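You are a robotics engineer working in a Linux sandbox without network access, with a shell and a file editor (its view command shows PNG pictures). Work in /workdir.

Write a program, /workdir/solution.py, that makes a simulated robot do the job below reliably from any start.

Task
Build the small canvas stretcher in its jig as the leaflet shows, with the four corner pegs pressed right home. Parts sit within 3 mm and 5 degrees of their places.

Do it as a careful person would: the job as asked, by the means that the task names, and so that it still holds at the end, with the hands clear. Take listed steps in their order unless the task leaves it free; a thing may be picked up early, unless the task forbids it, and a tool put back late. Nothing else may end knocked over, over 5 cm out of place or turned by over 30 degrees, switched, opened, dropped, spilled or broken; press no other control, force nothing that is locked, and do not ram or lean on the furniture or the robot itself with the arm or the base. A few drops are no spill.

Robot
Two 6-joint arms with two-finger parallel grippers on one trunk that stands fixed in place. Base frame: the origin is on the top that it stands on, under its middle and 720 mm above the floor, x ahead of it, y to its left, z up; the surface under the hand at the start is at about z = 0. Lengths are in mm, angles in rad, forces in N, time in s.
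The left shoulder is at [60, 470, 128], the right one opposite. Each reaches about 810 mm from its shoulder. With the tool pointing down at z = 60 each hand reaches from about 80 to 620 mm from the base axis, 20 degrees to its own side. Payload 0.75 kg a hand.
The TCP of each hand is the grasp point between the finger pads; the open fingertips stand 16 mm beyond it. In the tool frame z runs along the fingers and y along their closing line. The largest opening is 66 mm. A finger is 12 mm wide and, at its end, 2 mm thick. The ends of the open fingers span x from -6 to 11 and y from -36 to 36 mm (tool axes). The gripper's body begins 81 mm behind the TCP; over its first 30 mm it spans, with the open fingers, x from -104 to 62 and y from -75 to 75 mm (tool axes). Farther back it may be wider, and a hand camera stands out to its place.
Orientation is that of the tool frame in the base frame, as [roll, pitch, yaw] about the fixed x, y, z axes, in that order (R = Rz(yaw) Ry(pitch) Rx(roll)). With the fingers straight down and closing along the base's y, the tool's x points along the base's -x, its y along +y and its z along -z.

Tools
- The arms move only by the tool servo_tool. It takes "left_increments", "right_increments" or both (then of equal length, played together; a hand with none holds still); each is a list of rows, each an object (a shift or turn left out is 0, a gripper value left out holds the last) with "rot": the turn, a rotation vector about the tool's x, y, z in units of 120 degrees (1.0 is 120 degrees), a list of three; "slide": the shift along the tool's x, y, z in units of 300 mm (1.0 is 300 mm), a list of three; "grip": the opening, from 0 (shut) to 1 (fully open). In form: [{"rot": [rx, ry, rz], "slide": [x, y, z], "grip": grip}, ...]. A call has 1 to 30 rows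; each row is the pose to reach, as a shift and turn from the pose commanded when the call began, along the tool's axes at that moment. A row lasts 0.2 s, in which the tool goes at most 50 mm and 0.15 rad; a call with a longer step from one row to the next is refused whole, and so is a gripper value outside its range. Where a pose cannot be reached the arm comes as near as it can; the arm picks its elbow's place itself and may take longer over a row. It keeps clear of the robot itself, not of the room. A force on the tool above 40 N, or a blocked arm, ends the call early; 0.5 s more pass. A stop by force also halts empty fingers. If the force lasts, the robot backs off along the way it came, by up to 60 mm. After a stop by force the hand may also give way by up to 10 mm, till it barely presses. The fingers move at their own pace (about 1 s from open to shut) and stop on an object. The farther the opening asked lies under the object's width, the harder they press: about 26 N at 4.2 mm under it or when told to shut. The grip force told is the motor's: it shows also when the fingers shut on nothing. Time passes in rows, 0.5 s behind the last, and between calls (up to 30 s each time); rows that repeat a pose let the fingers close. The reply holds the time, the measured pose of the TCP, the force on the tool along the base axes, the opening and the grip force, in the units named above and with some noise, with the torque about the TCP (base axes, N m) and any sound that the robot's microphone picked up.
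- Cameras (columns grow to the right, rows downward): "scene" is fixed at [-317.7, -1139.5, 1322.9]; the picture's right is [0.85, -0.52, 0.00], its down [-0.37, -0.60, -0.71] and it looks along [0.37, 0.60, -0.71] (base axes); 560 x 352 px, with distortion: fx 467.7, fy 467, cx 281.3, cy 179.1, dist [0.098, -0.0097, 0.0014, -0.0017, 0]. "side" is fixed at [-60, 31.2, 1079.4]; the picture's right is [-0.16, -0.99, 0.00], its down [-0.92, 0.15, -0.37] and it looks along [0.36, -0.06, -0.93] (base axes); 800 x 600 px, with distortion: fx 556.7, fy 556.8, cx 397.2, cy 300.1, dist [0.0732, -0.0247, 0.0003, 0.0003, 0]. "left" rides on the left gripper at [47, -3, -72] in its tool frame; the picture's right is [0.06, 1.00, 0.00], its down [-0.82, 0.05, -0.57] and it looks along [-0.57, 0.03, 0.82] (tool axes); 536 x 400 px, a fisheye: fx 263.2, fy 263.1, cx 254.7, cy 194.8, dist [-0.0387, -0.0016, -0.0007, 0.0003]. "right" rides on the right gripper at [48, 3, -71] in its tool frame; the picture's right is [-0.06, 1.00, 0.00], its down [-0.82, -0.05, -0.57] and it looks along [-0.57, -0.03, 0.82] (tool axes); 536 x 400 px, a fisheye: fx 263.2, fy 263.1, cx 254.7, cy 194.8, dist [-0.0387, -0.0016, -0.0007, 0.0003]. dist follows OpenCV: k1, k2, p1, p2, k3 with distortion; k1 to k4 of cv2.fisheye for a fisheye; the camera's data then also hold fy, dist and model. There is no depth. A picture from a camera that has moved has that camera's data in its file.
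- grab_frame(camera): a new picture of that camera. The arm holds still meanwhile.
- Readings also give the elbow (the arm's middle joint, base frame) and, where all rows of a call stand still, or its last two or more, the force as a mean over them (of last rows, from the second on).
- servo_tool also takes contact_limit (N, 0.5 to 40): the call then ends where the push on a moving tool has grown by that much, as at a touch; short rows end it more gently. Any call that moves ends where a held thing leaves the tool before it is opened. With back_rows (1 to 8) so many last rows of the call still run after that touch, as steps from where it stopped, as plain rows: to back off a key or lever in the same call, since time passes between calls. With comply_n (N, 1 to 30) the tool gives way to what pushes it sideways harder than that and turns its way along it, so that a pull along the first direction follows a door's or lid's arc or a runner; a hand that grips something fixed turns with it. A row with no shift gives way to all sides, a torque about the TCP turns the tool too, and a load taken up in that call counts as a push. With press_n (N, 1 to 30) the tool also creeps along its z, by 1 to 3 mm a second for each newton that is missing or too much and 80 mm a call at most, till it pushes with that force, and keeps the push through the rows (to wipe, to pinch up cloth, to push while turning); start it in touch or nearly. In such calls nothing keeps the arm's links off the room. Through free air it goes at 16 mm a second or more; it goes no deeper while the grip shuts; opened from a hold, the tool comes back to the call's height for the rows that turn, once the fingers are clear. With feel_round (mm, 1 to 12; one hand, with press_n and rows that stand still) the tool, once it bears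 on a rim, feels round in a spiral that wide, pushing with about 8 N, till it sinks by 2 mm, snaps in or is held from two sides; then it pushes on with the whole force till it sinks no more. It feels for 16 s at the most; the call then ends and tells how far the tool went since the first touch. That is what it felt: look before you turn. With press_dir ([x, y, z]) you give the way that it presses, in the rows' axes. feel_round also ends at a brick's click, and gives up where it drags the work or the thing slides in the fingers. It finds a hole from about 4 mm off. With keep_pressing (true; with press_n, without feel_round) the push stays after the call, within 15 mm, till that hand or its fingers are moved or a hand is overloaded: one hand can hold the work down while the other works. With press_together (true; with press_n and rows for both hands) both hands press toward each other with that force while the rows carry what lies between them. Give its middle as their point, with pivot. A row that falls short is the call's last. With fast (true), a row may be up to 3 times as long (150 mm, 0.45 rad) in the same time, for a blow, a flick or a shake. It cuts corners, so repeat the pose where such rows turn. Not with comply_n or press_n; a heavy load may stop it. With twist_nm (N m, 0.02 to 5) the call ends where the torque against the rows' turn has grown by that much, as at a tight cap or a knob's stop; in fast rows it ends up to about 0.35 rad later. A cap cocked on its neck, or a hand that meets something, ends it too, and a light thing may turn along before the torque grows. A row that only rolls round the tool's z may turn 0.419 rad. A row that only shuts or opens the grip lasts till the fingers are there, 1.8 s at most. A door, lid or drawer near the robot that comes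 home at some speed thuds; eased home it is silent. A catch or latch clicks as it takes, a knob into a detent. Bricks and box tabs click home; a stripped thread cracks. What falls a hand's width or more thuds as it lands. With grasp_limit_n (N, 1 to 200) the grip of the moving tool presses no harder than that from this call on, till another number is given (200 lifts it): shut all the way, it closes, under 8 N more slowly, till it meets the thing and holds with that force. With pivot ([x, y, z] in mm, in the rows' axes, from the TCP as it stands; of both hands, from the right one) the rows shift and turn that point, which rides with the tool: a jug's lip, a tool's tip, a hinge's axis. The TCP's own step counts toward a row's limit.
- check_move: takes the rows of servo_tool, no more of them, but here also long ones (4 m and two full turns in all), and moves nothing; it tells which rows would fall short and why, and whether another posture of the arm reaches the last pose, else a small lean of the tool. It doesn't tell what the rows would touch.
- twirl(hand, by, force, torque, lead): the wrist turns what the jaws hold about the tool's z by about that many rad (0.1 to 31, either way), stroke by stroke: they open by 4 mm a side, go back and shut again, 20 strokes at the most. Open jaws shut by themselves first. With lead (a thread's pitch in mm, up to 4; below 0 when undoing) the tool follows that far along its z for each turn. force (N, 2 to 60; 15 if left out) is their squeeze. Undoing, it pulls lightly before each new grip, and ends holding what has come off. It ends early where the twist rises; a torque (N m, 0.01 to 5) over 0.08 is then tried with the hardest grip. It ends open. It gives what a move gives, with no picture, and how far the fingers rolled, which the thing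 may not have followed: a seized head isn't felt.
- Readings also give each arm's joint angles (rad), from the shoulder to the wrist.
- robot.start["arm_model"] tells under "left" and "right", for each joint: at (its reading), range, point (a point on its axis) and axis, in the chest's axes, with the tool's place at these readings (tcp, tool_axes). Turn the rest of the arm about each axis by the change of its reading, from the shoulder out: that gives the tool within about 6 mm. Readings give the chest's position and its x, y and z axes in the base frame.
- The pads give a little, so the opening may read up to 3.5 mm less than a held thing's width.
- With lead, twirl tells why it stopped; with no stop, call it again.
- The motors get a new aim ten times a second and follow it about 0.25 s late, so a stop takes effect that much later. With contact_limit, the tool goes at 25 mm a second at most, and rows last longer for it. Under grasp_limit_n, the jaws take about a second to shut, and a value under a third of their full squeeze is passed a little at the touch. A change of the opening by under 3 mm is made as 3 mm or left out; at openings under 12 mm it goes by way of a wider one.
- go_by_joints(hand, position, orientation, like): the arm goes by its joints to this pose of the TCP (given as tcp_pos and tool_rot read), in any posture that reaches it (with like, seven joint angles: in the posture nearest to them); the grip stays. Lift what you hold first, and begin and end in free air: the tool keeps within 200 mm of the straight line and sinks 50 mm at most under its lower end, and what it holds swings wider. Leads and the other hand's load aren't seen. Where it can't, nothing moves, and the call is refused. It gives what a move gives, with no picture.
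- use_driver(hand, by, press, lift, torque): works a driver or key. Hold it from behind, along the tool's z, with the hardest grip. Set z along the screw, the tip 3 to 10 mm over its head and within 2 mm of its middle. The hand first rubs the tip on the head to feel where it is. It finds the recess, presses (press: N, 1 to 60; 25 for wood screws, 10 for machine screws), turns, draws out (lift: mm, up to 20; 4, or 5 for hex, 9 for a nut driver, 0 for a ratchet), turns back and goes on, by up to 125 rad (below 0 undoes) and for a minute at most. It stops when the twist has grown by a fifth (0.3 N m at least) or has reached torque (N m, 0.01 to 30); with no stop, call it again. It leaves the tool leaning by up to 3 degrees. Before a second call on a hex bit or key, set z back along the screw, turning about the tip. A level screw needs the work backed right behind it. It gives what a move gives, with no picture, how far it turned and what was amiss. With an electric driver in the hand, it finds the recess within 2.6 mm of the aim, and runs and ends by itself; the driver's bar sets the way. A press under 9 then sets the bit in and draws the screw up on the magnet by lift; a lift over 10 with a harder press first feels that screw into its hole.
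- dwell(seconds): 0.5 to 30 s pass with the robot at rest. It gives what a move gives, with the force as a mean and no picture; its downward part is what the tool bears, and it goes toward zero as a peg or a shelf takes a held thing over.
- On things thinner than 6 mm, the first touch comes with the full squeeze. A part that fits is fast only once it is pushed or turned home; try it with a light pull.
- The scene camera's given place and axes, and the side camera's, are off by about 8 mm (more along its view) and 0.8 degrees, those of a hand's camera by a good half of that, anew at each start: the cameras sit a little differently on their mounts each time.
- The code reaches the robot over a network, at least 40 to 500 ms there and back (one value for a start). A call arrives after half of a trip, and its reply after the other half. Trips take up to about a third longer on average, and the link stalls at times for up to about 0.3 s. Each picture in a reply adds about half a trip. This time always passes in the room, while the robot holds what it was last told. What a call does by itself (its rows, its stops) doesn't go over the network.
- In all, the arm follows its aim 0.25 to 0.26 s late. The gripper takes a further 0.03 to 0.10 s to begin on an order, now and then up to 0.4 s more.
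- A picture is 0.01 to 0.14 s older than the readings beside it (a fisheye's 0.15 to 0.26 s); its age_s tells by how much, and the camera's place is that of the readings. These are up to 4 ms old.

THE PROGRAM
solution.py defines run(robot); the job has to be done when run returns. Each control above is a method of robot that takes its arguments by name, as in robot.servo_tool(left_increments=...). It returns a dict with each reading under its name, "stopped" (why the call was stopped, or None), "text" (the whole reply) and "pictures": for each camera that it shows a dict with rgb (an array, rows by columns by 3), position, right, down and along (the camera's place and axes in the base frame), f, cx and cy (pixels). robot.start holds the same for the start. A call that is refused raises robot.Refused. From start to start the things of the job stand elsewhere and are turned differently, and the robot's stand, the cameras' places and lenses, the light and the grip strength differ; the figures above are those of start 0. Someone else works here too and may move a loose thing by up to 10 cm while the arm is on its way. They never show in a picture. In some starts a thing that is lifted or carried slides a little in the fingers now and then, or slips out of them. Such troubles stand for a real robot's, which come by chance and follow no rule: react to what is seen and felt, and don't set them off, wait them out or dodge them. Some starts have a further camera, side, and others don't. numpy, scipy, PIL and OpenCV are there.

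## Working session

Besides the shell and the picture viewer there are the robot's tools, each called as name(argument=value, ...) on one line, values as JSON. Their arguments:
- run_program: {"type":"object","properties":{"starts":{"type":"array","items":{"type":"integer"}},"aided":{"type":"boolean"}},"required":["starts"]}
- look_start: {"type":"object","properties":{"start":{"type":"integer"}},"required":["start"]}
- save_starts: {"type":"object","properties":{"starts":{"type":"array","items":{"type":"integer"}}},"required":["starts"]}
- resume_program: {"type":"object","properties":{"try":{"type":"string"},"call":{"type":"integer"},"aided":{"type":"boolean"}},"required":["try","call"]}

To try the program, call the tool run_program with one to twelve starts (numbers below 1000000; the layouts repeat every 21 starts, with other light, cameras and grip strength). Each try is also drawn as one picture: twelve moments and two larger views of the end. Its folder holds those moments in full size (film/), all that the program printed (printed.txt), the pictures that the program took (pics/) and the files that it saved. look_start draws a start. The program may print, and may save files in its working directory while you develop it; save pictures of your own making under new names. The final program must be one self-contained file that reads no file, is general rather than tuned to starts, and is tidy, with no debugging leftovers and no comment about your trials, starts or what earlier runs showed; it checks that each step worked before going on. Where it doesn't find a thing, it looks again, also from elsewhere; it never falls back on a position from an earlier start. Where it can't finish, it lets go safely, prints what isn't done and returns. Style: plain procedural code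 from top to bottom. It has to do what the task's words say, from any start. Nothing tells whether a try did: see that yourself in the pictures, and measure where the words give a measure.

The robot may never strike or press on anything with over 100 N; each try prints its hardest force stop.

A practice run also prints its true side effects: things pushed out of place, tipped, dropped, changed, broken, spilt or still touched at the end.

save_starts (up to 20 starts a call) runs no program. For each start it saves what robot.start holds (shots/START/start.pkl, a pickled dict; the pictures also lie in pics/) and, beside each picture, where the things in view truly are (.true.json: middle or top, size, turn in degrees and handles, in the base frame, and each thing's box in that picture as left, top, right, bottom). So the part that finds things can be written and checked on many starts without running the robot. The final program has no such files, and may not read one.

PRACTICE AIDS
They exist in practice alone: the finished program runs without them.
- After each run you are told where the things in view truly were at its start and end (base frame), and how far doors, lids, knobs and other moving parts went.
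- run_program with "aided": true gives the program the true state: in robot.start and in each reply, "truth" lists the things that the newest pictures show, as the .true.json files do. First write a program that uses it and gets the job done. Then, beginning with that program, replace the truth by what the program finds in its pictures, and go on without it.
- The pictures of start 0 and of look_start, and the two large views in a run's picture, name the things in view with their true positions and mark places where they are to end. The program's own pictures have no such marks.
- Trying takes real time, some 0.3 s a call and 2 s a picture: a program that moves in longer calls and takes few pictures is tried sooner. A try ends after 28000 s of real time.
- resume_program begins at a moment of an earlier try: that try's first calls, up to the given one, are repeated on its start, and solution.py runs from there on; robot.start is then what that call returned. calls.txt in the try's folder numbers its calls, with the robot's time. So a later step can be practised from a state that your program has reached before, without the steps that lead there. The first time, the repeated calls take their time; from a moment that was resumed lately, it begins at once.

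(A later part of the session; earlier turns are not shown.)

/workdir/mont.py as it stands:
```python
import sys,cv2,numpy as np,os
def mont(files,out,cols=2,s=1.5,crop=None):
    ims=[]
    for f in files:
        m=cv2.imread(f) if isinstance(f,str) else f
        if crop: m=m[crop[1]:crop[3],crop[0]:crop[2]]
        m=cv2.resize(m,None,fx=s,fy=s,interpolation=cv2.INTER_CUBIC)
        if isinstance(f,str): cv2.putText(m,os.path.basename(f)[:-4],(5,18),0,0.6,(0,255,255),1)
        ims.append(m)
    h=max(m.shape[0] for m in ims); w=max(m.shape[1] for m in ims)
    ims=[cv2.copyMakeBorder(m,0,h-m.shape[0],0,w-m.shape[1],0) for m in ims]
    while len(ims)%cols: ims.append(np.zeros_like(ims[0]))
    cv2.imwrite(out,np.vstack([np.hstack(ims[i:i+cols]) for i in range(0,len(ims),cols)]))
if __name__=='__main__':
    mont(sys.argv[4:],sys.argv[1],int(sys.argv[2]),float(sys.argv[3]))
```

run_program(starts=[83,93,94,95,96,97,98,100,101,102,103,104])

```text
start 83: the program ran to its end; ended at 1396 s after 772 calls; force stops 0; side effects: none; picture: runs/040_start83/film.png
truly, at the start (base frame, mm): long stretcher bar middle [314.0, 216.0, 17.0], turned -1.0 degrees; short stretcher bar middle [386.0, 354.0, 17.0], turned 179.0 degrees; long stretcher bar middle [344.0, 270.0, 17.0], turned 1.0 degrees; short stretcher bar middle [339.0, -456.0, 17.0], turned 179.0 degrees; cross bar middle [285.0, 474.0, 9.0], turned -5.0 degrees; small mitred brace middle [113.0, -179.0, 6.0], turned -146.0 degrees; small mitred brace middle [136.0, -326.0, 6.0], turned 83.0 degrees; small mitred brace middle [238.0, -322.0, 6.0], turned -74.0 degrees; small mitred brace middle [338.0, -285.0, 6.0], turned 109.0 degrees; corner peg middle [560.0, -316.0, 5.0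], turned 171.0 degrees; corner peg middle [521.0, -280.0, 5.0], turned -176.0 degrees; corner peg middle [404.0, -367.0, 5.0], turned -8.0 degrees; corner peg middle [514.0, -435.0, 5.0], turned -108.0 degrees; green paint pot middle [323.0, 541.0, 28.0], turned -90.0 degrees; oil bottle middle [403.0, 613.0, 37.0], turned -90.0 degrees; red paint pot middle [323.0, 613.0, 28.0], turned -90.0 degrees
truly, at the end (base frame, mm): long stretcher bar middle [433.0, 0.0, 29.0], turned -90.0 degrees; short stretcher bar middle [328.0, 135.0, 29.0], turned 0.0 degrees; long stretcher bar middle [223.0, 0.0, 29.0], turned -90.0 degrees; short stretcher bar middle [328.0, -135.0, 29.0], turned 0.0 degrees; cross bar middle [328.0, 0.0, 21.0], turned -180.0 degrees; small mitred brace middle [403.0, -105.0, 36.0], turned -135.0 degrees; small mitred brace middle [403.0, 104.0, 36.0], turned -45.0 degrees; small mitred brace middle [253.0, 104.0, 36.0], turned 45.0 degrees; small mitred brace middle [253.0, -105.0, 36.0], turned 135.0 degrees; corner peg middle [223.0, 135.0, 30.0], turned -121.0 degrees; corner peg middle [433.0, -135.0, 30.0], turned 144.0 degrees; corner peg middle [223.0, -135.0, 30.0], turned 97.0 degrees; corner peg middle [433.0, 135.0, 30.0], turned -164.0 degrees; green paint pot middle [323.0, 541.0, 28.0], turned -90.0 degrees; orange paint pot middle [243.0, 541.0, 28.0], turned -90.0 degrees; red paint pot middle [323.0, 613.0, 28.0], turned -90.0 degrees
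The stretcher is built.

start 93: the program ran to its end; ended at 1306 s after 720 calls; force stops 0; side effects: none; picture: runs/040_start93/film.png
truly, at the start (base frame, mm): long stretcher bar middle [270.0, 222.0, 17.0], turned -1.0 degrees; short stretcher bar middle [278.0, 334.0, 17.0], turned 0.0 degrees; long stretcher bar middle [268.0, 280.0, 17.0], turned -3.0 degrees; short stretcher bar middle [310.0, -200.0, 17.0], turned -180.0 degrees; cross bar middle [250.0, 394.0, 9.0], turned 179.0 degrees; small mitred brace middle [45.0, -168.0, 6.0], turned -71.0 degrees; small mitred brace middle [195.0, -343.0, 6.0], turned 80.0 degrees; small mitred brace middle [13.0, -312.0, 6.0], turned -34.0 degrees; small mitred brace middle [467.0, -466.0, 6.0], turned 7.0 degrees; corner peg middle [531.0, -287.0, 5.0], turned -126.0 degrees; corner peg middle [351.0, -251.0, 5.0], turned -100.0 degrees; corner peg middle [296.0, -333.0, 24.0], turned 16.0 degrees; corner peg middle [401.0, -377.0, 5.0], turned -51.0 degrees; leaflet middle [544.0, 85.0, 133.0], turned -89.0 degrees; peg block middle [290.0, -313.0, 9.0], turned -74.0 degrees
truly, at the end (base frame, mm): long stretcher bar middle [383.0, 0.0, 29.0], turned -90.0 degrees; short stretcher bar middle [278.0, 135.0, 29.0], turned 180.0 degrees; long stretcher bar middle [173.0, 0.0, 29.0], turned -90.0 degrees; short stretcher bar middle [278.0, -135.0, 29.0], turned 0.0 degrees; cross bar middle [278.0, 0.0, 21.0], turned 0.0 degrees; small mitred brace middle [353.0, -105.0, 36.0], turned -135.0 degrees; small mitred brace middle [353.0, 105.0, 36.0], turned -45.0 degrees; small mitred brace middle [203.0, 106.0, 36.0], turned 45.0 degrees; small mitred brace middle [203.0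, -104.0, 36.0], turned 135.0 degrees; corner peg middle [383.0, 135.0, 30.0], turned -93.0 degrees; corner peg middle [173.0, 135.0, 30.0], turned -42.0 degrees; corner peg middle [173.0, -135.0, 30.0], turned 67.0 degrees; corner peg middle [383.0, -135.0, 30.0], turned -36.0 degrees; green paint pot middle [273.0, 541.0, 28.0], turned -90.0 degrees; oil bottle middle [353.0, 613.0, 37.0], turned -90.0 degrees; orange paint pot middle [193.0, 541.0, 28.0], turned -90.0 degrees
The stretcher is built.

start 94: the program ran to its end; ended at 1485 s after 838 calls; force stops 0; side effects: none; picture: runs/040_start94/film.png
truly, at the start (base frame, mm): long stretcher bar middle [337.0, 214.0, 17.0], turned 3.0 degrees; short stretcher bar middle [253.0, 367.0, 17.0], turned 12.0 degrees; long stretcher bar middle [236.0, 269.0, 17.0], turned -1.0 degrees; short stretcher bar middle [337.0, -210.0, 17.0], turned 2.0 degrees; cross bar middle [448.0, 462.0, 9.0], turned -175.0 degrees; small mitred brace middle [33.0, -252.0, 6.0], turned -147.0 degrees; small mitred brace middle [188.0, -340.0, 6.0], turned 97.0 degrees; small mitred brace middle [301.0, -344.0, 6.0], turned -86.0 degrees; small mitred brace middle [359.0, -332.0, 6.0], turned 88.0 degrees; corner peg middle [441.0, -283.0, 24.0], turned -2.0 degrees; corner peg middle [504.0, -330.0, 5.0], turned -20.0 degrees; corner peg middle [304.0, -489.0, 5.0], turned -20.0 degrees; corner peg middle [496.0, -419.0, 5.0], turned 131.0 degrees; green paint pot middle [323.0, 541.0, 28.0], turned -90.0 degrees; oil bottle middle [403.0, 613.0, 37.0], turned -90.0 degrees; red paint pot middle [323.0, 613.0, 28.0], turned -90.0 degrees
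truly, at the end (base frame, mm): long stretcher bar middle [433.0, 0.0, 29.0], turned -90.0 degrees; short stretcher bar middle [328.0, 135.0, 29.0], turned 180.0 degrees; long stretcher bar middle [223.0, 0.0, 29.0], turned -90.0 degrees; short stretcher bar middle [328.0, -135.0, 29.0], turned 180.0 degrees; cross bar middle [328.0, 0.0, 21.0], turned 0.0 degrees; small mitred brace middle [253.0, 105.0, 36.0], turned 45.0 degrees; small mitred brace middle [403.0, 104.0, 36.0], turned -45.0 degrees; small mitred brace middle [403.0, -105.0, 36.0], turned -135.0 degrees; small mitred brace middle [254.0, -105.0, 36.0], turned 135.0 degrees; corner peg middle [223.0, -135.0, 30.0], turned 51.0 degrees; corner peg middle [433.0, 135.0, 30.0], turned -27.0 degrees; corner peg middle [223.0, 135.0, 30.0], turned -127.0 degrees; corner peg middle [433.0, -135.0, 30.0], turned -70.0 degrees; green paint pot middle [323.0, 541.0, 28.0], turned -90.0 degrees; orange paint pot middle [243.0, 541.0, 28.0], turned -90.0 degrees; red paint pot middle [323.0, 613.0, 28.0], turned -90.0 degrees
Setback: a short bar is not where it was
Setback: stopped in row 7 (left hand): the held thing left the tool; the commanded pose is now the measured one
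The stretcher is built.

start 95: the program ran to its end; ended at 1659 s after 776 calls; force stops 0; side effects: none; picture: runs/040_start95/film.png
truly, at the start (base frame, mm): long stretcher bar middle [320.0, 216.0, 17.0], turned -5.0 degrees; short stretcher bar middle [328.0, 334.0, 17.0], turned 0.0 degrees; long stretcher bar middle [316.0, 284.0, 17.0], turned 2.0 degrees; short stretcher bar middle [323.0, -213.0, 17.0], turned 2.0 degrees; cross bar middle [408.0, 412.0, 9.0], turned -166.0 degrees; small mitred brace middle [62.0, -270.0, 6.0], turned 144.0 degrees; small mitred brace middle [231.0, -350.0, 6.0], turned 111.0 degrees; small mitred brace middle [510.0, -342.0, 6.0], turned -118.0 degrees; small mitred brace middle [321.0, -397.0, 6.0], turned 102.0 degrees; corner peg middle [324.0, -268.0, 5.0], turned -73.0 degrees; corner peg middle [403.0, -314.0, 24.0], turned 4.0 degrees; corner peg middle [381.0, -443.0, 5.0], turned -52.0 degrees; corner peg middle [453.0, -453.0, 5.0], turned 73.0 degrees; green paint pot middle [323.0, 541.0, 28.0], turned -90.0 degrees; oil bottle middle [403.0, 613.0, 37.0], turned -90.0 degrees; red paint pot middle [323.0, 613.0, 28.0], turned -90.0 degrees
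truly, at the end (base frame, mm): long stretcher bar middle [223.0, 0.0, 29.0], turned -90.0 degrees; short stretcher bar middle [328.0, 135.0, 29.0], turned 180.0 degrees; long stretcher bar middle [433.0, 0.0, 29.0], turned -90.0 degrees; short stretcher bar middle [328.0, -135.0, 29.0], turned 180.0 degrees; cross bar middle [328.0, 0.0, 21.0], turned 0.0 degrees; small mitred brace middle [403.0, 104.0, 36.0], turned -45.0 degrees; small mitred brace middle [253.0, 105.0, 36.0], turned 45.0 degrees; small mitred brace middle [403.0, -105.0, 36.0], turned -135.0 degrees; small mitred brace middle [253.0, -104.0, 36.0], turned 135.0 degrees; corner peg middle [433.0, 135.0, 30.0], turned -42.0 degrees; corner peg middle [433.0, -135.0, 30.0], turned 32.0 degrees; corner peg middle [223.0, 135.0, 30.0], turned -114.0 degrees; corner peg middle [223.0, -135.0, 30.0], turned 156.0 degrees; green paint pot middle [323.0, 541.0, 28.0], turned -90.0 degrees; orange paint pot middle [243.0, 541.0, 28.0], turned -90.0 degrees; red paint pot middle [323.0, 613.0, 28.0], turned -90.0 degrees
Setback: stopped in row 9 (left hand): the held thing left the tool; the commanded pose is now the measured one
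The stretcher is built.

start 96: the program ran to its end; ended at 1852 s after 1007 calls; force stops 0; side effects: none; picture: runs/040_start96/film.png
truly, at the start (base frame, mm): long stretcher bar middle [288.0, 173.0, 17.0], turned 0.0 degrees; short stretcher bar middle [322.0, 288.0, 17.0], turned 4.0 degrees; long stretcher bar middle [338.0, 226.0, 17.0], turned 0.0 degrees; short stretcher bar middle [310.0, -266.0, 17.0], turned 0.0 degrees; cross bar middle [232.0, 366.0, 9.0], turned 11.0 degrees; small mitred brace middle [12.0, -331.0, 6.0], turned -23.0 degrees; small mitred brace middle [291.0, -382.0, 6.0], turned 91.0 degrees; small mitred brace middle [305.0, -530.0, 6.0], turned -174.0 degrees; small mitred brace middle [356.0, -408.0, 6.0], turned 100.0 degrees; corner peg middle [483.0, -266.0, 5.0], turned 138.0 degrees; corner peg middle [546.0, -333.0, 5.0], turned -123.0 degrees; corner peg middle [596.0, -366.0, 5.0], turned -127.0 degrees; corner peg middle [534.0, -416.0, 5.0], turned 49.0 degrees; green paint pot middle [323.0, 491.0, 28.0], turned -90.0 degrees; oil bottle middle [403.0, 563.0, 37.0], turned -90.0 degrees; red paint pot middle [323.0, 563.0, 28.0], turned -90.0 degrees
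truly, at the end (base frame, mm): long stretcher bar middle [433.0, -50.0, 29.0], turned 90.0 degrees; short stretcher bar middle [328.0, 85.0, 29.0], turned 180.0 degrees; long stretcher bar middle [223.0, -50.0, 29.0], turned -90.0 degrees; short stretcher bar middle [328.0, -185.0, 29.0], turned -180.0 degrees; cross bar middle [328.0, -50.0, 21.0], turned 180.0 degrees; small mitred brace middle [403.0, 55.0, 36.0], turned -45.0 degrees; small mitred brace middle [253.0, -155.0, 36.0], turned 135.0 degrees; small mitred brace middle [253.0, 55.0, 36.0], turned 45.0 degrees; small mitred brace middle [403.0, -154.0, 36.0], turned -135.0 degrees; corner peg middle [223.0, -185.0, 30.0], turned 142.0 degrees; corner peg middle [433.0, 85.0, 30.0], turned -114.0 degrees; corner peg middle [223.0, 85.0, 30.0], turned -116.0 degrees; corner peg middle [433.0, -185.0, 30.0], turned -8.0 degrees; green paint pot middle [323.0, 491.0, 28.0], turned -90.0 degrees; orange paint pot middle [243.0, 491.0, 28.0], turned -90.0 degrees; red paint pot middle [323.0, 563.0, 28.0], turned -90.0 degrees
Setback: stopped in row 7 (right hand): the held thing left the tool; the commanded pose is now the measured one
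Setback: a brace is not where it was
Setback: a brace is not where it was
Setback: a brace is not where it was
Setback: a brace is not where it was
The stretcher is built.

start 97: the program ran to its end; ended at 1606 s after 806 calls; force stops 0; side effects: none; picture: runs/040_start97/film.png
truly, at the start (base frame, mm): long stretcher bar middle [96.0, 2.0, 17.0], turned -83.0 degrees; short stretcher bar middle [189.0, 322.0, 17.0], turned 5.0 degrees; long stretcher bar middle [325.0, 218.0, 17.0], turned -1.0 degrees; short stretcher bar middle [333.0, -224.0, 17.0], turned 0.0 degrees; cross bar middle [352.0, 462.0, 9.0], turned 168.0 degrees; small mitred brace middle [119.0, -276.0, 6.0], turned 91.0 degrees; small mitred brace middle [349.0, -471.0, 6.0], turned -29.0 degrees; small mitred brace middle [284.0, -332.0, 6.0], turned -93.0 degrees; small mitred brace middle [373.0, -332.0, 6.0], turned 95.0 degrees; corner peg middle [490.0, -243.0, 5.0], turned -141.0 degrees; corner peg middle [558.0, -271.0, 5.0], turned -81.0 degrees; corner peg middle [530.0, -329.0, 5.0], turned 103.0 degrees; corner peg middle [514.0, -439.0, 5.0], turned 119.0 degrees; green paint pot middle [323.0, 541.0, 28.0], turned -90.0 degrees; oil bottle middle [403.0, 613.0, 37.0], turned -90.0 degrees; red paint pot middle [323.0, 613.0, 28.0], turned -90.0 degrees
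truly, at the end (base frame, mm): long stretcher bar middle [433.0, 0.0, 29.0], turned -90.0 degrees; short stretcher bar middle [328.0, 135.0, 29.0], turned 180.0 degrees; long stretcher bar middle [223.0, 0.0, 29.0], turned -90.0 degrees; short stretcher bar middle [328.0, -135.0, 29.0], turned 180.0 degrees; cross bar middle [329.0, 0.0, 21.0], turned 0.0 degrees; small mitred brace middle [253.0, -105.0, 36.0], turned 135.0 degrees; small mitred brace middle [253.0, 105.0, 36.0], turned 45.0 degrees; small mitred brace middle [403.0, -105.0, 36.0], turned -135.0 degrees; small mitred brace middle [404.0, 105.0, 36.0], turned -45.0 degrees; corner peg middle [433.0, -135.0, 30.0], turned 138.0 degrees; corner peg middle [433.0, 135.0, 30.0], turned -9.0 degrees; corner peg middle [223.0, -135.0, 30.0], turned -177.0 degrees; corner peg middle [223.0, 135.0, 30.0], turned 179.0 degrees; green paint pot middle [323.0, 541.0, 28.0], turned -90.0 degrees; orange paint pot middle [243.0, 541.0, 28.0], turned -90.0 degrees; red paint pot middle [323.0, 613.0, 28.0], turned -90.0 degrees
Setback: a corner peg is not where it was
The stretcher is built.

start 98: the program ran to its end; ended at 1607 s after 809 calls; force stops 0; side effects: none; picture: runs/040_start98/film.png
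truly, at the start (base frame, mm): long stretcher bar middle [148.0, 58.0, 17.0], turned 80.0 degrees; short stretcher bar middle [393.0, 324.0, 17.0], turned -4.0 degrees; long stretcher bar middle [310.0, 252.0, 17.0], turned 2.0 degrees; short stretcher bar middle [336.0, -215.0, 17.0], turned 4.0 degrees; cross bar middle [366.0, 470.0, 9.0], turned -171.0 degrees; small mitred brace middle [109.0, -212.0, 6.0], turned -27.0 degrees; small mitred brace middle [207.0, -379.0, 6.0], turned 158.0 degrees; small mitred brace middle [328.0, -356.0, 6.0], turned -89.0 degrees; small mitred brace middle [371.0, -346.0, 6.0], turned 90.0 degrees; corner peg middle [521.0, -334.0, 5.0], turned 97.0 degrees; corner peg middle [493.0, -388.0, 5.0], turned -87.0 degrees; corner peg middle [424.0, -426.0, 5.0], turned -153.0 degrees; corner peg middle [587.0, -397.0, 5.0], turned 27.0 degrees; green paint pot middle [323.0, 541.0, 28.0], turned -90.0 degrees; oil bottle middle [403.0, 613.0, 37.0], turned -90.0 degrees; red paint pot middle [323.0, 613.0, 28.0], turned -90.0 degrees
truly, at the end (base frame, mm): long stretcher bar middle [433.0, 0.0, 29.0], turned 90.0 degrees; short stretcher bar middle [328.0, 135.0, 29.0], turned 180.0 degrees; long stretcher bar middle [223.0, 0.0, 29.0], turned -90.0 degrees; short stretcher bar middle [328.0, -135.0, 29.0], turned 180.0 degrees; cross bar middle [328.0, 0.0, 21.0], turned 0.0 degrees; small mitred brace middle [253.0, -105.0, 36.0], turned 135.0 degrees; small mitred brace middle [403.0, 104.0, 36.0], turned -45.0 degrees; small mitred brace middle [403.0, -105.0, 36.0], turned -135.0 degrees; small mitred brace middle [253.0, 105.0, 36.0], turned 45.0 degrees; corner peg middle [433.0, -135.0, 30.0], turned -120.0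 degrees; corner peg middle [223.0, -135.0, 30.0], turned -5.0 degrees; corner peg middle [433.0, 135.0, 30.0], turned -72.0 degrees; corner peg middle [223.0, 135.0, 30.0], turned -44.0 degrees; green paint pot middle [323.0, 541.0, 28.0], turned -90.0 degrees; orange paint pot middle [243.0, 541.0, 28.0], turned -90.0 degrees; red paint pot middle [323.0, 613.0, 28.0], turned -90.0 degrees
Setback: a brace is not where it was
The stretcher is built.

start 100: the program ran to its end; ended at 1674 s after 755 calls; force stops 0; side effects: none; picture: runs/040_start100/film.png
truly, at the start (base frame, mm): long stretcher bar middle [207.0, 208.0, 17.0], turned 3.0 degrees; short stretcher bar middle [354.0, 360.0, 17.0], turned -10.0 degrees; long stretcher bar middle [319.0, 274.0, 17.0], turned 3.0 degrees; short stretcher bar middle [294.0, -218.0, 17.0], turned -5.0 degrees; cross bar middle [337.0, 457.0, 9.0], turned 169.0 degrees; small mitred brace middle [201.0, -345.0, 6.0], turned -103.0 degrees; small mitred brace middle [287.0, -355.0, 6.0], turned 81.0 degrees; small mitred brace middle [75.0, -300.0, 6.0], turned 58.0 degrees; small mitred brace middle [449.0, -466.0, 6.0], turned -18.0 degrees; corner peg middle [459.0, -200.0, 5.0], turned -147.0 degrees; corner peg middle [531.0, -242.0, 5.0], turned -104.0 degrees; corner peg middle [343.0, -292.0, 5.0], turned -165.0 degrees; corner peg middle [393.0, -281.0, 5.0], turned -175.0 degrees; green paint pot middle [323.0, 541.0, 28.0], turned -90.0 degrees; oil bottle middle [403.0, 613.0, 37.0], turned -90.0 degrees; red paint pot middle [323.0, 613.0, 28.0], turned -90.0 degrees
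truly, at the end (base frame, mm): long stretcher bar middle [433.0, 0.0, 29.0], turned -90.0 degrees; short stretcher bar middle [328.0, 135.0, 29.0], turned 180.0 degrees; long stretcher bar middle [223.0, 0.0, 29.0], turned -90.0 degrees; short stretcher bar middle [328.0, -135.0, 29.0], turned 180.0 degrees; cross bar middle [328.0, -1.0, 21.0], turned 0.0 degrees; small mitred brace middle [253.0, 105.0, 36.0], turned 45.0 degrees; small mitred brace middle [403.0, -105.0, 36.0], turned -135.0 degrees; small mitred brace middle [403.0, 104.0, 36.0], turned -45.0 degrees; small mitred brace middle [253.0, -105.0, 36.0], turned 135.0 degrees; corner peg middle [223.0, -135.0, 30.0], turned 116.0 degrees; corner peg middle [223.0, 135.0, 30.0], turned -49.0 degrees; corner peg middle [433.0, 135.0, 30.0], turned -76.0 degrees; corner peg middle [433.0, -135.0, 30.0], turned 141.0 degrees; green paint pot middle [323.0, 541.0, 28.0], turned -90.0 degrees; orange paint pot middle [243.0, 541.0, 28.0], turned -90.0 degrees; red paint pot middle [323.0, 613.0, 28.0], turned -90.0 degrees
The stretcher is built.

start 101: the program ran to its end; ended at 1564 s after 837 calls; force stops 0; side effects: none; picture: runs/040_start101/film.png
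truly, at the start (base frame, mm): long stretcher bar middle [300.0, 212.0, 17.0], turned 0.0 degrees; short stretcher bar middle [310.0, 350.0, 17.0], turned -2.0 degrees; long stretcher bar middle [387.0, 281.0, 17.0], turned 2.0 degrees; short stretcher bar middle [328.0, -212.0, 17.0], turned 0.0 degrees; cross bar middle [342.0, 439.0, 9.0], turned -15.0 degrees; small mitred brace middle [227.0, -431.0, 6.0], turned 96.0 degrees; small mitred brace middle [111.0, -32.0, 6.0], turned 77.0 degrees; small mitred brace middle [324.0, -322.0, 6.0], turned -88.0 degrees; small mitred brace middle [367.0, -333.0, 6.0], turned 90.0 degrees; corner peg middle [417.0, -246.0, 5.0], turned -113.0 degrees; corner peg middle [488.0, -278.0, 5.0], turned 168.0 degrees; corner peg middle [581.0, -294.0, 5.0], turned -151.0 degrees; corner peg middle [362.0, -486.0, 5.0], turned 164.0 degrees; leaflet middle [596.0, 0.0, 133.0], turned -90.0 degrees; peg block middle [433.0, -335.0, 9.0], turned -90.0 degrees
truly, at the end (base frame, mm): long stretcher bar middle [433.0, 0.0, 29.0], turned -90.0 degrees; short stretcher bar middle [328.0, 134.0, 29.0], turned 180.0 degrees; long stretcher bar middle [223.0, 0.0, 29.0], turned -90.0 degrees; short stretcher bar middle [328.0, -135.0, 29.0], turned -180.0 degrees; cross bar middle [328.0, 0.0, 21.0], turned -180.0 degrees; small mitred brace middle [403.0, 104.0, 36.0], turned -45.0 degrees; small mitred brace middle [254.0, 105.0, 36.0], turned 45.0 degrees; small mitred brace middle [253.0, -105.0, 36.0], turned 135.0 degrees; small mitred brace middle [403.0, -105.0, 36.0], turned -135.0 degrees; corner peg middle [433.0, -135.0, 30.0], turned -20.0 degrees; corner peg middle [223.0, 135.0, 30.0], turned -158.0 degrees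; corner peg middle [223.0, -135.0, 30.0], turned 142.0 degrees; corner peg middle [433.0, 135.0, 30.0], turned -105.0 degrees; green paint pot middle [323.0, 541.0, 28.0], turned -90.0 degrees; orange paint pot middle [243.0, 541.0, 28.0], turned -90.0 degrees; red paint pot middle [323.0, 613.0, 28.0], turned -90.0 degrees
Setback: a long bar is not where it was
Setback: the cross bar is not seen in the fingers
The stretcher is built.

start 102: the program ran to its end; ended at 2833 s after 1729 calls; force stops 0; side effects: none; picture: runs/040_start102/film.png
truly, at the start (base frame, mm): long stretcher bar middle [290.0, 219.0, 17.0], turned -1.0 degrees; short stretcher bar middle [324.0, 477.0, 17.0], turned -177.0 degrees; long stretcher bar middle [298.0, 299.0, 17.0], turned -6.0 degrees; short stretcher bar middle [332.0, -215.0, 17.0], turned 0.0 degrees; cross bar middle [346.0, 382.0, 9.0], turned 6.0 degrees; small mitred brace middle [77.0, -216.0, 6.0], turned -75.0 degrees; small mitred brace middle [302.0, -479.0, 6.0], turned -17.0 degrees; small mitred brace middle [233.0, -345.0, 6.0], turned -110.0 degrees; small mitred brace middle [597.0, -384.0, 6.0], turned 34.0 degrees; corner peg middle [514.0, -174.0, 5.0], turned 171.0 degrees; corner peg middle [317.0, -271.0, 5.0], turned 137.0 degrees; corner peg middle [319.0, -332.0, 5.0], turned 111.0 degrees; corner peg middle [380.0, -322.0, 5.0], turned -137.0 degrees; green paint pot middle [323.0, 541.0, 28.0], turned -90.0 degrees; oil bottle middle [403.0, 613.0, 37.0], turned -90.0 degrees; red paint pot middle [323.0, 613.0, 28.0], turned -90.0 degrees
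truly, at the end (base frame, mm): long stretcher bar middle [433.0, 0.0, 29.0], turned 90.0 degrees; short stretcher bar middle [328.0, 134.0, 29.0], turned 0.0 degrees; long stretcher bar middle [223.0, 0.0, 29.0], turned -90.0 degrees; short stretcher bar middle [328.0, -135.0, 29.0], turned 180.0 degrees; cross bar middle [375.0, 293.0, 9.0], turned 13.0 degrees; small mitred brace middle [77.0, -216.0, 6.0], turned -75.0 degrees; small mitred brace middle [302.0, -479.0, 6.0], turned -17.0 degrees; small mitred brace middle [233.0, -345.0, 6.0], turned -110.0 degrees; small mitred brace middle [597.0, -384.0, 6.0], turned 34.0 degrees; corner peg middle [514.0, -174.0, 5.0], turned 171.0 degrees; corner peg middle [317.0, -271.0, 5.0], turned 137.0 degrees; corner peg middle [319.0, -332.0, 5.0], turned 111.0 degrees; corner peg middle [380.0, -322.0, 5.0], turned -137.0 degrees; green paint pot middle [323.0, 541.0, 28.0], turned -90.0 degrees; orange paint pot middle [243.0, 541.0, 28.0], turned -90.0 degrees; red paint pot middle [323.0, 613.0, 28.0], turned -90.0 degrees
Setback: a cross bar is not where it was
Setback: a cross bar is not where it was
Setback: a cross bar is not where it was
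Setback: a cross bar is not where it was
Setback: a cross bar is not where it was
Setback: a cross bar is not where it was
Setback: a cross bar is not where it was
Setback: a cross bar is not where it was
Setback: a cross bar is not where it was
Setback: a cross bar is not where it was
Setback: a cross bar is not where it was
Setback: a cross bar is not where it was
Setback: a cross bar is not where it was
Setback: a cross bar is not where it was
Setback: a cross bar is not where it was
Setback: a cross bar is not where it was
Setback: a cross bar is not where it was
Setback: a cross bar is not where it was
Setback: a cross bar is not where it was
Setback: a cross bar is not where it was
Setback: a cross bar is not where it was
Setback: a cross bar is not where it was
Setback: a cross bar is not where it was
Setback: a cross bar is not where it was
Setback: a cross bar is not where it was
Setback: a cross bar is not where it was
Setback: a cross bar is not where it was
Setback: a cross bar is not where it was
Setback: a cross bar is not where it was
Setback: a cross bar is not where it was
Not done: 1 x cross bar, 4 x corner peg, 4 x brace

start 103: the program ran to its end; ended at 1341 s after 741 calls; force stops 0; side effects: none; picture: runs/040_start103/film.png
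truly, at the start (base frame, mm): long stretcher bar middle [321.0, 113.0, 17.0], turned -2.0 degrees; short stretcher bar middle [340.0, 236.0, 17.0], turned -5.0 degrees; long stretcher bar middle [305.0, 176.0, 17.0], turned -179.0 degrees; short stretcher bar middle [318.0, -305.0, 17.0], turned 0.0 degrees; cross bar middle [242.0, 340.0, 9.0], turned 24.0 degrees; small mitred brace middle [74.0, -294.0, 6.0], turned 42.0 degrees; small mitred brace middle [265.0, -472.0, 6.0], turned 85.0 degrees; small mitred brace middle [208.0, -439.0, 6.0], turned -89.0 degrees; small mitred brace middle [341.0, -416.0, 6.0], turned 106.0 degrees; corner peg middle [501.0, -348.0, 5.0], turned -31.0 degrees; corner peg middle [578.0, -391.0, 5.0], turned 138.0 degrees; corner peg middle [526.0, -447.0, 5.0], turned -14.0 degrees; corner peg middle [383.0, -539.0, 5.0], turned -163.0 degrees; oil bottle middle [403.0, 513.0, 37.0], turned -90.0 degrees; green paint pot middle [323.0, 441.0, 28.0], turned -90.0 degrees; red paint pot middle [323.0, 513.0, 28.0], turned -90.0 degrees
truly, at the end (base frame, mm): long stretcher bar middle [433.0, -100.0, 29.0], turned 90.0 degrees; short stretcher bar middle [328.0, 35.0, 29.0], turned 180.0 degrees; long stretcher bar middle [223.0, -100.0, 29.0], turned 90.0 degrees; short stretcher bar middle [328.0, -235.0, 29.0], turned 180.0 degrees; cross bar middle [329.0, -100.0, 21.0], turned 180.0 degrees; small mitred brace middle [253.0, 5.0, 36.0], turned 45.0 degrees; small mitred brace middle [404.0, -205.0, 36.0], turned -135.0 degrees; small mitred brace middle [403.0, 5.0, 36.0], turned -45.0 degrees; small mitred brace middle [254.0, -205.0, 36.0], turned 135.0 degrees; corner peg middle [433.0, -235.0, 30.0], turned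 70.0 degrees; corner peg middle [433.0, 35.0, 30.0], turned 179.0 degrees; corner peg middle [223.0, 35.0, 30.0], turned -172.0 degrees; corner peg middle [223.0, -235.0, 30.0], turned 50.0 degrees; green paint pot middle [323.0, 441.0, 28.0], turned -90.0 degrees; red paint pot middle [323.0, 513.0, 28.0], turned -90.0 degrees; oil bottle middle [403.0, 513.0, 37.0], turned -90.0 degrees
The stretcher is built.

start 104: the program ran to its end; ended at 1476 s after 790 calls; force stops 0; side effects: none; picture: runs/040_start104/film.png
truly, at the start (base frame, mm): long stretcher bar middle [314.0, 216.0, 17.0], turned -1.0 degrees; short stretcher bar middle [386.0, 354.0, 17.0], turned 179.0 degrees; long stretcher bar middle [344.0, 270.0, 17.0], turned 1.0 degrees; short stretcher bar middle [339.0, -456.0, 17.0], turned 179.0 degrees; cross bar middle [285.0, 474.0, 9.0], turned -5.0 degrees; small mitred brace middle [113.0, -179.0, 6.0], turned -146.0 degrees; small mitred brace middle [136.0, -326.0, 6.0], turned 83.0 degrees; small mitred brace middle [238.0, -322.0, 6.0], turned -74.0 degrees; small mitred brace middle [338.0, -285.0, 6.0], turned 109.0 degrees; corner peg middle [560.0, -316.0, 5.0], turned 171.0 degrees; corner peg middle [521.0, -280.0, 5.0], turned -176.0 degrees; corner peg middle [404.0, -367.0, 5.0], turned -8.0 degrees; corner peg middle [514.0, -435.0, 5.0], turned -108.0 degrees; green paint pot middle [323.0, 541.0, 28.0], turned -90.0 degrees; oil bottle middle [403.0, 613.0, 37.0], turned -90.0 degrees; red paint pot middle [323.0, 613.0, 28.0], turned -90.0 degrees
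truly, at the end (base frame, mm): long stretcher bar middle [433.0, 0.0, 29.0], turned -90.0 degrees; short stretcher bar middle [328.0, 135.0, 29.0], turned 0.0 degrees; long stretcher bar middle [223.0, 0.0, 29.0], turned -90.0 degrees; short stretcher bar middle [328.0, -135.0, 29.0], turned 0.0 degrees; cross bar middle [328.0, 0.0, 21.0], turned 180.0 degrees; small mitred brace middle [403.0, -105.0, 36.0], turned -135.0 degrees; small mitred brace middle [403.0, 104.0, 36.0], turned -45.0 degrees; small mitred brace middle [253.0, 105.0, 36.0], turned 45.0 degrees; small mitred brace middle [253.0, -105.0, 36.0], turned 135.0 degrees; corner peg middle [223.0, 135.0, 30.0], turned -120.0 degrees; corner peg middle [433.0, -135.0, 30.0], turned 134.0 degrees; corner peg middle [223.0, -135.0, 30.0], turned 68.0 degrees; corner peg middle [433.0, 135.0, 30.0], turned 165.0 degrees; green paint pot middle [323.0, 541.0, 28.0], turned -90.0 degrees; orange paint pot middle [243.0, 541.0, 28.0], turned -90.0 degrees; red paint pot middle [323.0, 613.0, 28.0], turned -90.0 degrees
The stretcher is built.
```

```bash
cd /workdir; grep -n -E "SETBACK|stock|observe cross|MOVE cross|^[0-9]+ [0-9]+ cross" runs/040_start102/log.txt | head -30 | cut -c1-250; echo; grep -n -E -B3 "SETBACK" runs/040_start96/log.txt | cut -c1-250
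```

```text
14:74 115 cross 1.10 [357. 380.  -0.] 0.99
135:219 404 MOVE cross left [356.6  381.46   0.03] [334.87  -2.27  12.  ] True 0 0 0.49
137:224 417 observe cross cr:156/0.00/0.14 ji:26/0.96/0.96 cam [-0.11 -0.01 -0.03  0.01 -0.02 -0.02] thing [-0.  0. -0. -0. -0.  0.] #42
138:224 417 SETBACK a cross bar is not where it was
139:268 478 cross 1.09 [379. 293.  15.] 0.94
141:268 478 stock [('cross', ([357., 381.,   0.]))] -> [('cross', ([379., 293.,  15.]))]
142:272 490 MOVE cross left [378.98 293.03  15.  ] [380.   391.95   9.64] False 0 50 2.94
144:276 498 observe cross cr:147/0.49/0.50 ji:150/0.89/0.91 lo:21/0.62/1.00 sh:111/0.69/0.96 cam [-0.87 -0.15 -0.16 -0.08 -0.    0.02] thing [-8.3  -0.03  0.64  0.   -0.18 -0.02] #43
145:276 498 SETBACK a cross bar is not where it was
146:320 563 cross 1.05 [379. 293.  15.] 0.92
148:320 563 stock [('cross', ([379., 293.,  15.]))] -> [('cross', ([379., 293.,  15.]))]
149:324 575 MOVE cross left [379.14 293.21  15.  ] [104.09 233.64   9.64] False 20 52 3.27
151:328 582 observe cross cr:170/0.49/0.50 ji:137/0.93/0.97 sh:161/0.75/0.84 cam [-0.42 -0.18 -0.14 -0.06 -0.    0.1 ] thing [-5.55 -0.01  1.06  0.   -0.14 -0.01] #44
152:328 582 SETBACK a cross bar is not where it was
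153:372 652 cross 1.04 [379. 294.  15.] 0.83
155:372 652 stock [('cross', ([379., 293.,  15.]))] -> [('cross', ([379., 294.,  15.]))]
156:376 664 MOVE cross left [378.76 293.89  15.  ] [380.   391.95   9.64] False 10 50 3.32
158:380 671 observe cross cr:137/0.49/0.46 ji:178/0.89/0.90 lo:23/0.91/1.00 sh:89/0.71/1.00 cam [-0.62 -0.07 -0.17 -0.06 -0.03  0.17] thing [-9.71 -0.03  1.4   0.   -0.09 -0.02] #45
159:380 671 SETBACK a cross bar is not where it was
160:425 740 cross 1.06 [383. 294.  15.] 0.85
162:425 740 stock [('cross', ([379., 294.,  15.]))] -> [('cross', ([383., 294.,  15.]))]
163:429 752 MOVE cross left [383.12 294.15  15.  ] [380.   391.95   9.64] False 10 50 3.33
165:433 758 observe cross cr:155/0.50/0.53 ji:151/0.85/0.88 sh:134/0.75/0.80 cam [-0.57 -0.1  -0.34 -0.13  0.05  0.09] thing [-10.14  -0.03   0.93   0.     0.04  -0.02] #46
166:433 758 SETBACK a cross bar is not where it was
167:476 818 cross 1.09 [381. 294.  15.] 0.86
169:476 818 stock [('cross', ([383., 294.,  15.]))] -> [('cross', ([381., 294.,  15.]))]
170:480 831 MOVE cross left [381.09 294.27  15.  ] [380.   391.95   9.64] False 0 50 3.57
172:484 842 observe cross cr:155/0.46/0.60 ji:252/0.90/0.89 sh:117/1.00/1.00 cam [-0.07 -0.77  0.17 -0.06 -0.   -0.28] thing [-12.99   0.04   0.24  -0.     0.14  -0.02] #47
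173:484 842 SETBACK a cross bar is not where it was
174:528 902 cross 1.07 [379. 293.  15.] 0.95

442-672 1305 closed [-0.21 -0.4  -0.08] [-0.4  0.7  0.6] 22.70
443-672 1305 WAY OUT [22.63 22.63  0.  ]
444-676 1314 STOPPED servo_tool stopped in row 7 (right hand): the held thing left the tool; the commanded pose is now the measured one
445:676 1314 SETBACK stopped in row 7 (right hand): the held thing left the tool; the commanded pose is now the measured one
--
451-725 1389 MOVE brace left [568.61 407.53  12.02] [383.86 276.19   7.71] False 0 50 3.15
452-728 1397 SAG left [-0.11  0.55  1.25  0.    1.34 -0.12] [-0.43 22.2  14.2   0.19  1.24 -0.53] 1.92
453-729 1397 observe brace br:120/0.23/0.39 cam [-0.21 -0.35  0.25  0.07 -0.19  0.18] thing [-0.18  0.    0.79 -0.01  2.71  0.  ] #142
454:729 1397 SETBACK a brace is not where it was
--
459-776 1467 MOVE brace left [576.46 409.69  11.99] [383.86 276.19   7.71] False 0 50 5.34
460-779 1474 SAG left [-0.11  0.58  1.2  -0.    1.36 -0.12] [ 1.83 24.2   4.88  1.66  2.22  3.31] 1.67
461-780 1474 observe brace br:132/0.47/0.29 cam [-0.25 -2.2   1.29  0.56 -0.    0.09] thing [ 6.   -0.02  0.9   0.   -0.15 -0.01] #143
462:780 1474 SETBACK a brace is not where it was
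--
467-827 1530 MOVE brace right [  32.43 -298.95   11.98] [217.27 273.46   7.71] False 19 52 7.31
468-830 1556 SAG right [ 2.09 -0.31  2.44 -0.24  1.28  2.5 ] [ 2.31  7.49  8.7   3.22  1.01 -0.12] 1.01
469-831 1556 observe brace br:109/0.32/0.67 cam [ 0.19 -0.25 -0.47  0.19 -0.05  0.11] thing [-3.45 -0.01  1.98  0.   -1.47  0.  ] #144
470:831 1556 SETBACK a brace is not where it was
--
476-881 1634 MOVE brace left [574.39 409.78  11.98] [383.86 276.19   7.71] False 10 50 5.19
477-884 1642 SAG left [-0.18  0.6   1.18  0.17  1.4  -0.22] [-3.42 19.35 14.56 -0.83 -1.55 -1.9 ] 1.93
478-885 1642 observe brace br:156/0.24/0.18 cam [ 0.09 -2.27  1.87  0.54  0.19  0.17] thing [-3.5   0.02 -1.2   0.02 -1.17 -0.01] #145
479:885 1642 SETBACK a brace is not where it was
```

```bash
cd /workdir; sed -n 446,490p runs/040_start96/log.txt | grep -v -E "SAG|CHECK" | cut -c1-200; ls runs/040_start96/*.pkl runs/040_start102/*.pkl | tr '\n' ' '; grep -n -E "stock|^[0-9]+ [0-9]+ short " runs/036_start60/log.txt | head -12 | cut -c1-200; cat dev.py | head -40
```

```text
721 1375 brace 1.09 [  30. -322.   12.] 0.61
721 1375 brace 0.83 [507. 409.  12.] 0.75
721 1375 brace 0.77 [569. 408.  12.] 0.83
721 1375 standing [0.   0.01 0.03 0.04] [7.71 6.28 6.55 6.81]
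721 1375 stock [('brace', ([  40., -308.,   94.]))] -> [('brace', ([569., 408.,  12.]))]
725 1389 MOVE brace left [568.61 407.53  12.02] [383.86 276.19   7.71] False 0 50 3.15
729 1397 observe brace br:120/0.23/0.39 cam [-0.21 -0.35  0.25  0.07 -0.19  0.18] thing [-0.18  0.    0.79 -0.01  2.71  0.  ] #142
729 1397 SETBACK a brace is not where it was
772 1454 brace 1.05 [  29. -309.   12.] 0.79
772 1454 brace 0.72 [576. 410.  12.] 0.84
772 1454 standing [0.   0.   0.03 0.05] [7.35 6.32 6.58 6.83]
772 1454 stock [('brace', ([569., 408.,  12.]))] -> [('brace', ([576., 410.,  12.]))]
776 1467 MOVE brace left [576.46 409.69  11.99] [383.86 276.19   7.71] False 0 50 5.34
780 1474 observe brace br:132/0.47/0.29 cam [-0.25 -2.2   1.29  0.56 -0.    0.09] thing [ 6.   -0.02  0.9   0.   -0.15 -0.01] #143
780 1474 SETBACK a brace is not where it was
823 1530 brace 1.04 [  32. -299.   12.] 0.81
823 1530 standing [0.   0.01 0.03 0.05] [8.71 6.38 6.63 6.89]
823 1530 stock [('brace', ([576., 410.,  12.]))] -> [('brace', ([  32., -299.,   12.]))]
827 1530 MOVE brace right [  32.43 -298.95   11.98] [217.27 273.46   7.71] False 19 52 7.31
831 1556 observe brace br:109/0.32/0.67 cam [ 0.19 -0.25 -0.47  0.19 -0.05  0.11] thing [-3.45 -0.01  1.98  0.   -1.47  0.  ] #144
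831 1556 SETBACK a brace is not where it was
877 1620 brace 1.06 [  35. -312.   12.] 0.76
877 1620 brace 0.83 [505. 421.  12.] 0.72
877 1620 brace 0.76 [574. 410.  12.] 0.83
877 1620 standing [0.   0.   0.03 0.05] [7.72 6.38 6.64 6.89]
877 1620 stock [('brace', ([  32., -299.,   12.]))] -> [('brace', ([574., 410.,  12.]))]
881 1634 MOVE brace left [574.39 409.78  11.98] [383.86 276.19   7.71] False 10 50 5.19
885 1642 observe brace br:156/0.24/0.18 cam [ 0.09 -2.27  1.87  0.54  0.19  0.17] thing [-3.5   0.02 -1.2   0.02 -1.17 -0.01] #145
885 1642 SETBACK a brace is not where it was
928 1695 brace 1.04 [  33. -299.   12.] 0.76
928 1695 brace 0.80 [473. 409.  12.] 0.79
928 1695 brace 0.73 [569. 422.  12.] 0.79
928 1695 brace 0.75 [574. 409.  -0.] 0.07
928 1695 brace 1.10 [  15. -307.   -0.] 1.00
928 1695 standing [0.   0.01 0.03 0.05] [7.05 6.26 6.51 6.77]
928 1695 stock [('brace', ([574., 410.,  12.]))] -> [('brace', ([  15., -307.,   -0.]))]
930 1695 MOVE brace right [  14.79 -307.15   -0.01] [309.74 -44.06  30.  ] False 20 20 5.96
934 1718 observe brace br:158/1.00/1.00 cam [-0.63  0.8  -1.29 -0.08 -0.17 -0.07] thing [ 0.04  0.41 -0.05 -0.   -0.   -0.14] #146
runs/040_start102/s1043.pkl runs/040_start102/s1051.pkl runs/040_start102/s108.pkl runs/040_start102/s1094.pkl runs/040_start102/s1102.pkl runs/040_start102/s1145.pkl runs/040_start102/s1153.pkl runs/040_start102/s1196.pkl runs/040_start102/s1204.pkl runs/040_start102/s1247.pkl runs/040_start102/s1255.pkl runs/040_start102/s1299.pkl runs/040_start102/s1307.pkl runs/040_start102/s1350.pkl runs/040_start102/s1358.pkl runs/040_start102/s1402.pkl runs/040_start102/s141.pkl runs/040_start102/s1410.pkl runs/040_start102/s1453.pkl runs/040_start102/s1461.pkl runs/040_start102/s1504.pkl runs/040_start102/s1512.pkl runs/040_start102/s1555.pkl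 runs/040_start102/s1563.pkl runs/040_start102/s1608.pkl runs/040_start102/s1616.pkl runs/040_start102/s1661.pkl runs/040_start102/s1669.pkl runs/040_start102/s1712.pkl runs/040_start102/s1720.pkl runs/040_start102/s179.pkl runs/040_start102/s217.pkl runs/040_start102/s224.pkl runs/040_start102/s268.pkl runs/040_start102/s276.pkl runs/040_start102/s320.pkl runs/040_start102/s328.pkl runs/040_start102/s372.pkl runs/040_start102/s380.pkl runs/040_start102/s425.pkl runs/040_start102/s433.pkl runs/040_start102/s476.pkl runs/040_start102/s484.pkl runs/040_start102/s528.pkl runs/040_start102/s536.pkl runs/040_start102/s579.pkl runs/040_start102/s587.pkl runs/040_start102/s630.pkl runs/040_start102/s638.pkl runs/040_start102/s681.pkl runs/040_start102/s689.pkl runs/040_start102/s735.pkl runs/040_start102/s74.pkl runs/040_start102/s743.pkl runs/040_start102/s786.pkl runs/040_start102/s794.pkl runs/040_start102/s837.pkl runs/040_start102/s845.pkl runs/040_start102/s889.pkl runs/040_start102/s897.pkl runs/040_start102/s940.pkl runs/040_start102/s948.pkl runs/040_start102/s991.pkl runs/040_start102/s999.pkl runs/040_start96/s109.pkl runs/040_start96/s142.pkl runs/040_start96/s177.pkl runs/040_start96/s215.pkl runs/040_start96/s252.pkl runs/040_start96/s286.pkl runs/040_start96/s327.pkl runs/040_start96/s359.pkl runs/040_start96/s399.pkl runs/040_start96/s431.pkl runs/040_start96/s474.pkl runs/040_start96/s509.pkl runs/040_start96/s553.pkl runs/040_start96/s589.pkl runs/040_start96/s624.pkl runs/040_start96/s661.pkl runs/040_start96/s676.pkl runs/040_start96/s721.pkl runs/040_start96/s729.pkl runs/040_start96/s75.pkl runs/040_start96/s772.pkl runs/040_start96/s780.pkl runs/040_start96/s823.pkl runs/040_start96/s831.pkl runs/040_start96/s877.pkl runs/040_start96/s885.pkl runs/040_start96/s928.pkl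 runs/040_start96/s958.pkl runs/040_start96/s998.pkl 18:74 103 short 1.02 [ 336. -216.   -0.] 0.82
22:74 103 short 0.53 [336. 476.  -0.] 0.90
94:202 309 short 0.75 [ 335. -218.   -0.] 0.12
95:202 309 short 0.25 [ 334. -229.   -0.] 0.51
96:202 309 short -0.05 [ 334. -229.   -0.] 0.51
97:202 309 short 0.08 [ 334. -228.   -0.] 0.52
98:202 309 short 0.01 [453. 443.  -0.] 0.19
100:202 309 stock [('short', ([ 336., -215.,  165.]))] -> []
101:242 386 short 0.75 [ 336. -216.   -0.] 0.33
103:242 386 stock [('short', ([ 336., -215.,  165.]))] -> []
129:327 533 short 0.75 [ 335. -216.    0.] 0.17
131:327 533 stock [('short', ([ 336., -215.,  165.]))] -> []
import pickle,glob,json,sys,time,os
os.environ.setdefault('OMP_NUM_THREADS','1')
for f in sorted(glob.glob('/workdir/src/*.py')): exec(compile(open(f).read(),f,'exec'))
from mont import mont
np.set_printoptions(linewidth=200,suppress=True,precision=2)
D6=np.array([1,1,1,57.3,57.3,57.3])
TRUE_NAME={'long stretcher bar':'long','short stretcher bar':'short','cross bar':'cross','small mitred brace':'brace','corner peg':'peg','peg block':'block'}
def truth(i):
    T={}
    for f in glob.glob(f'/workdir/shots/{i}/pics/*.true.json'):
        for t in json.load(open(f))['things']: T[(t['name'],tuple(t['centre']))]=t
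    return list(T.values())
def draw(view,s=2):
    m=cv2.resize(view['rgb'][...,::-1].astype(np.uint8),None,fx=s,fy=s,interpolation=cv2.INTER_CUBIC); E=view.get('fit')
    if E:
      for p,ok in zip(E['pixel'],E['fitting']): cv2.circle(m,tuple(np.round((p+0.5)*s-0.5).astype(int).tolist()),1,(0,255,0) if ok else (0,0,255),-1)
    return m
LOG=print
```

```bash
cd /workdir; grep -E " stock " runs/036_start60/log.txt | awk -F'->' '{print $2}' | sort | uniq -c; grep -E "^[0-9]+ [0-9]+ short " runs/036_start60/log.txt | awk '{print $NF}' | sort -n | tail -8 | tr '\n' ' '; grep -E "SETBACK" runs/036_start60/log.txt | cut -d' ' -f3- | sort | uniq -c; grep -B3 "SETBACK a short bar is not" runs/036_start60/log.txt | cut -c1-200 | head -24
```

```text
      1  [('short', ([ 342., -223.,    0.]))]
      1  [('short', ([ 344., -222.,   -0.]))]
      2  [('short', ([ 345., -222.,   -0.]))]
      2  [('short', ([ 345., -223.,   -0.]))]
      1  [('short', ([ 345., -224.,    0.]))]
      2  [('short', ([ 346., -222.,   -0.]))]
      2  [('short', ([ 346., -223.,   -0.]))]
      1  [('short', ([ 347., -222.,    0.]))]
      1  [('short', ([ 348., -223.,   -0.]))]
     28  []
0.65 0.65 0.66 0.71 0.71 0.71 0.82 0.90      13 SETBACK a short bar is not where it was
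     16 SETBACK a short bar was not found
      1 SETBACK stopped in row 8 (right hand): the held thing left the tool; the commanded pose is now the measured one
507 826 MOVE short right [ 347.9  -222.68   -0.01] [ 332.93 -136.35   12.  ] True 0 0 0.54
510 846 SAG right [0.71 0.19 1.86 0.   1.09 0.72] [-2.06 14.03  7.85 -1.86  4.36 -0.23] 1.75
511 846 observe short sh:192/0.41/0.17 ji:175/0.93/0.92 pe:58/1.00/1.00 cam [ 0.36  0.3  -0.24 -0.09  0.11  0.14] thing [-2.81 -1.05  0.   -0.    0.   -0.07] #35
511 846 SETBACK a short bar is not where it was
--
645 1058 MOVE short right [ 346.55 -222.5     0.  ] [ 332.93 -136.35   12.  ] True 0 0 0.65
648 1068 SAG right [ 0.72  0.18  1.88 -0.    1.09 -2.41] [ 1.56 14.76  8.49 -3.61  2.27  4.1 ] 0.82
649 1068 observe short sh:190/0.39/0.17 ji:262/0.98/0.97 lo:45/0.87/0.94 pe:26/0.85/1.00 cam [ 0.62 -0.59 -1.01 -0.08 -0.15  0.12] thing [-5.08 -1.27 -0.01 -0.    0.   -0.18] #36
649 1068 SETBACK a short bar is not where it was
--
781 1270 MOVE short right [ 345.64 -222.5    -0.01] [ 332.93 -136.35   12.  ] True 10 10 0.86
784 1279 SAG right [0.65 0.27 1.75 0.11 1.26 0.62] [ 0.44 17.42 11.13  0.06  0.53  1.13] 0.54
785 1279 observe short sh:203/0.41/0.16 ji:199/0.94/0.94 pe:55/0.98/0.95 cam [ 0.34  0.37 -0.24 -0.07  0.14  0.15] thing [-3.25 -1.06  0.01  0.    0.01 -0.  ] #37
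785 1279 SETBACK a short bar is not where it was
--
917 1474 MOVE short right [ 345.48 -222.46   -0.  ] [ 332.93 -136.35   12.  ] True 10 10 1.04
920 1484 SAG right [ 0.79  0.1   1.99 -0.16  0.93 -2.25] [-2.18 15.63 10.13  3.15 -4.75 -1.3 ] 0.83
921 1484 observe short sh:213/0.37/0.15 ji:325/0.94/0.95 lo:56/0.86/0.96 lo:57/0.98/1.00 pe:26/1.00/1.00 cam [-0.1  -1.11 -1.03 -0.   -0.12  0.13] thing [-7.98 -1.5  -0.02 -0.    0.01 -0.08] #38
921 1484 SETBACK a short bar is not where it was
--
1052 1692 MOVE short right [ 344.91 -222.57   -0.01] [ 332.93 -136.35   12.  ] True 9 10 1.05
1055 1701 SAG right [ 0.78  0.11  1.98 -0.15  0.94  0.88] [-0.19 15.39  8.39 -0.09  3.65  0.94] 0.32
1056 1701 observe short sh:180/0.39/0.16 ji:161/0.93/0.93 pe:62/0.97/0.95 cam [ 0.29  0.34  0.12 -0.11  0.03  0.14] thing [ 3.98 -0.69 -0.02 -0.   -0.01  0.09] #39
1056 1701 SETBACK a short bar is not where it was
```

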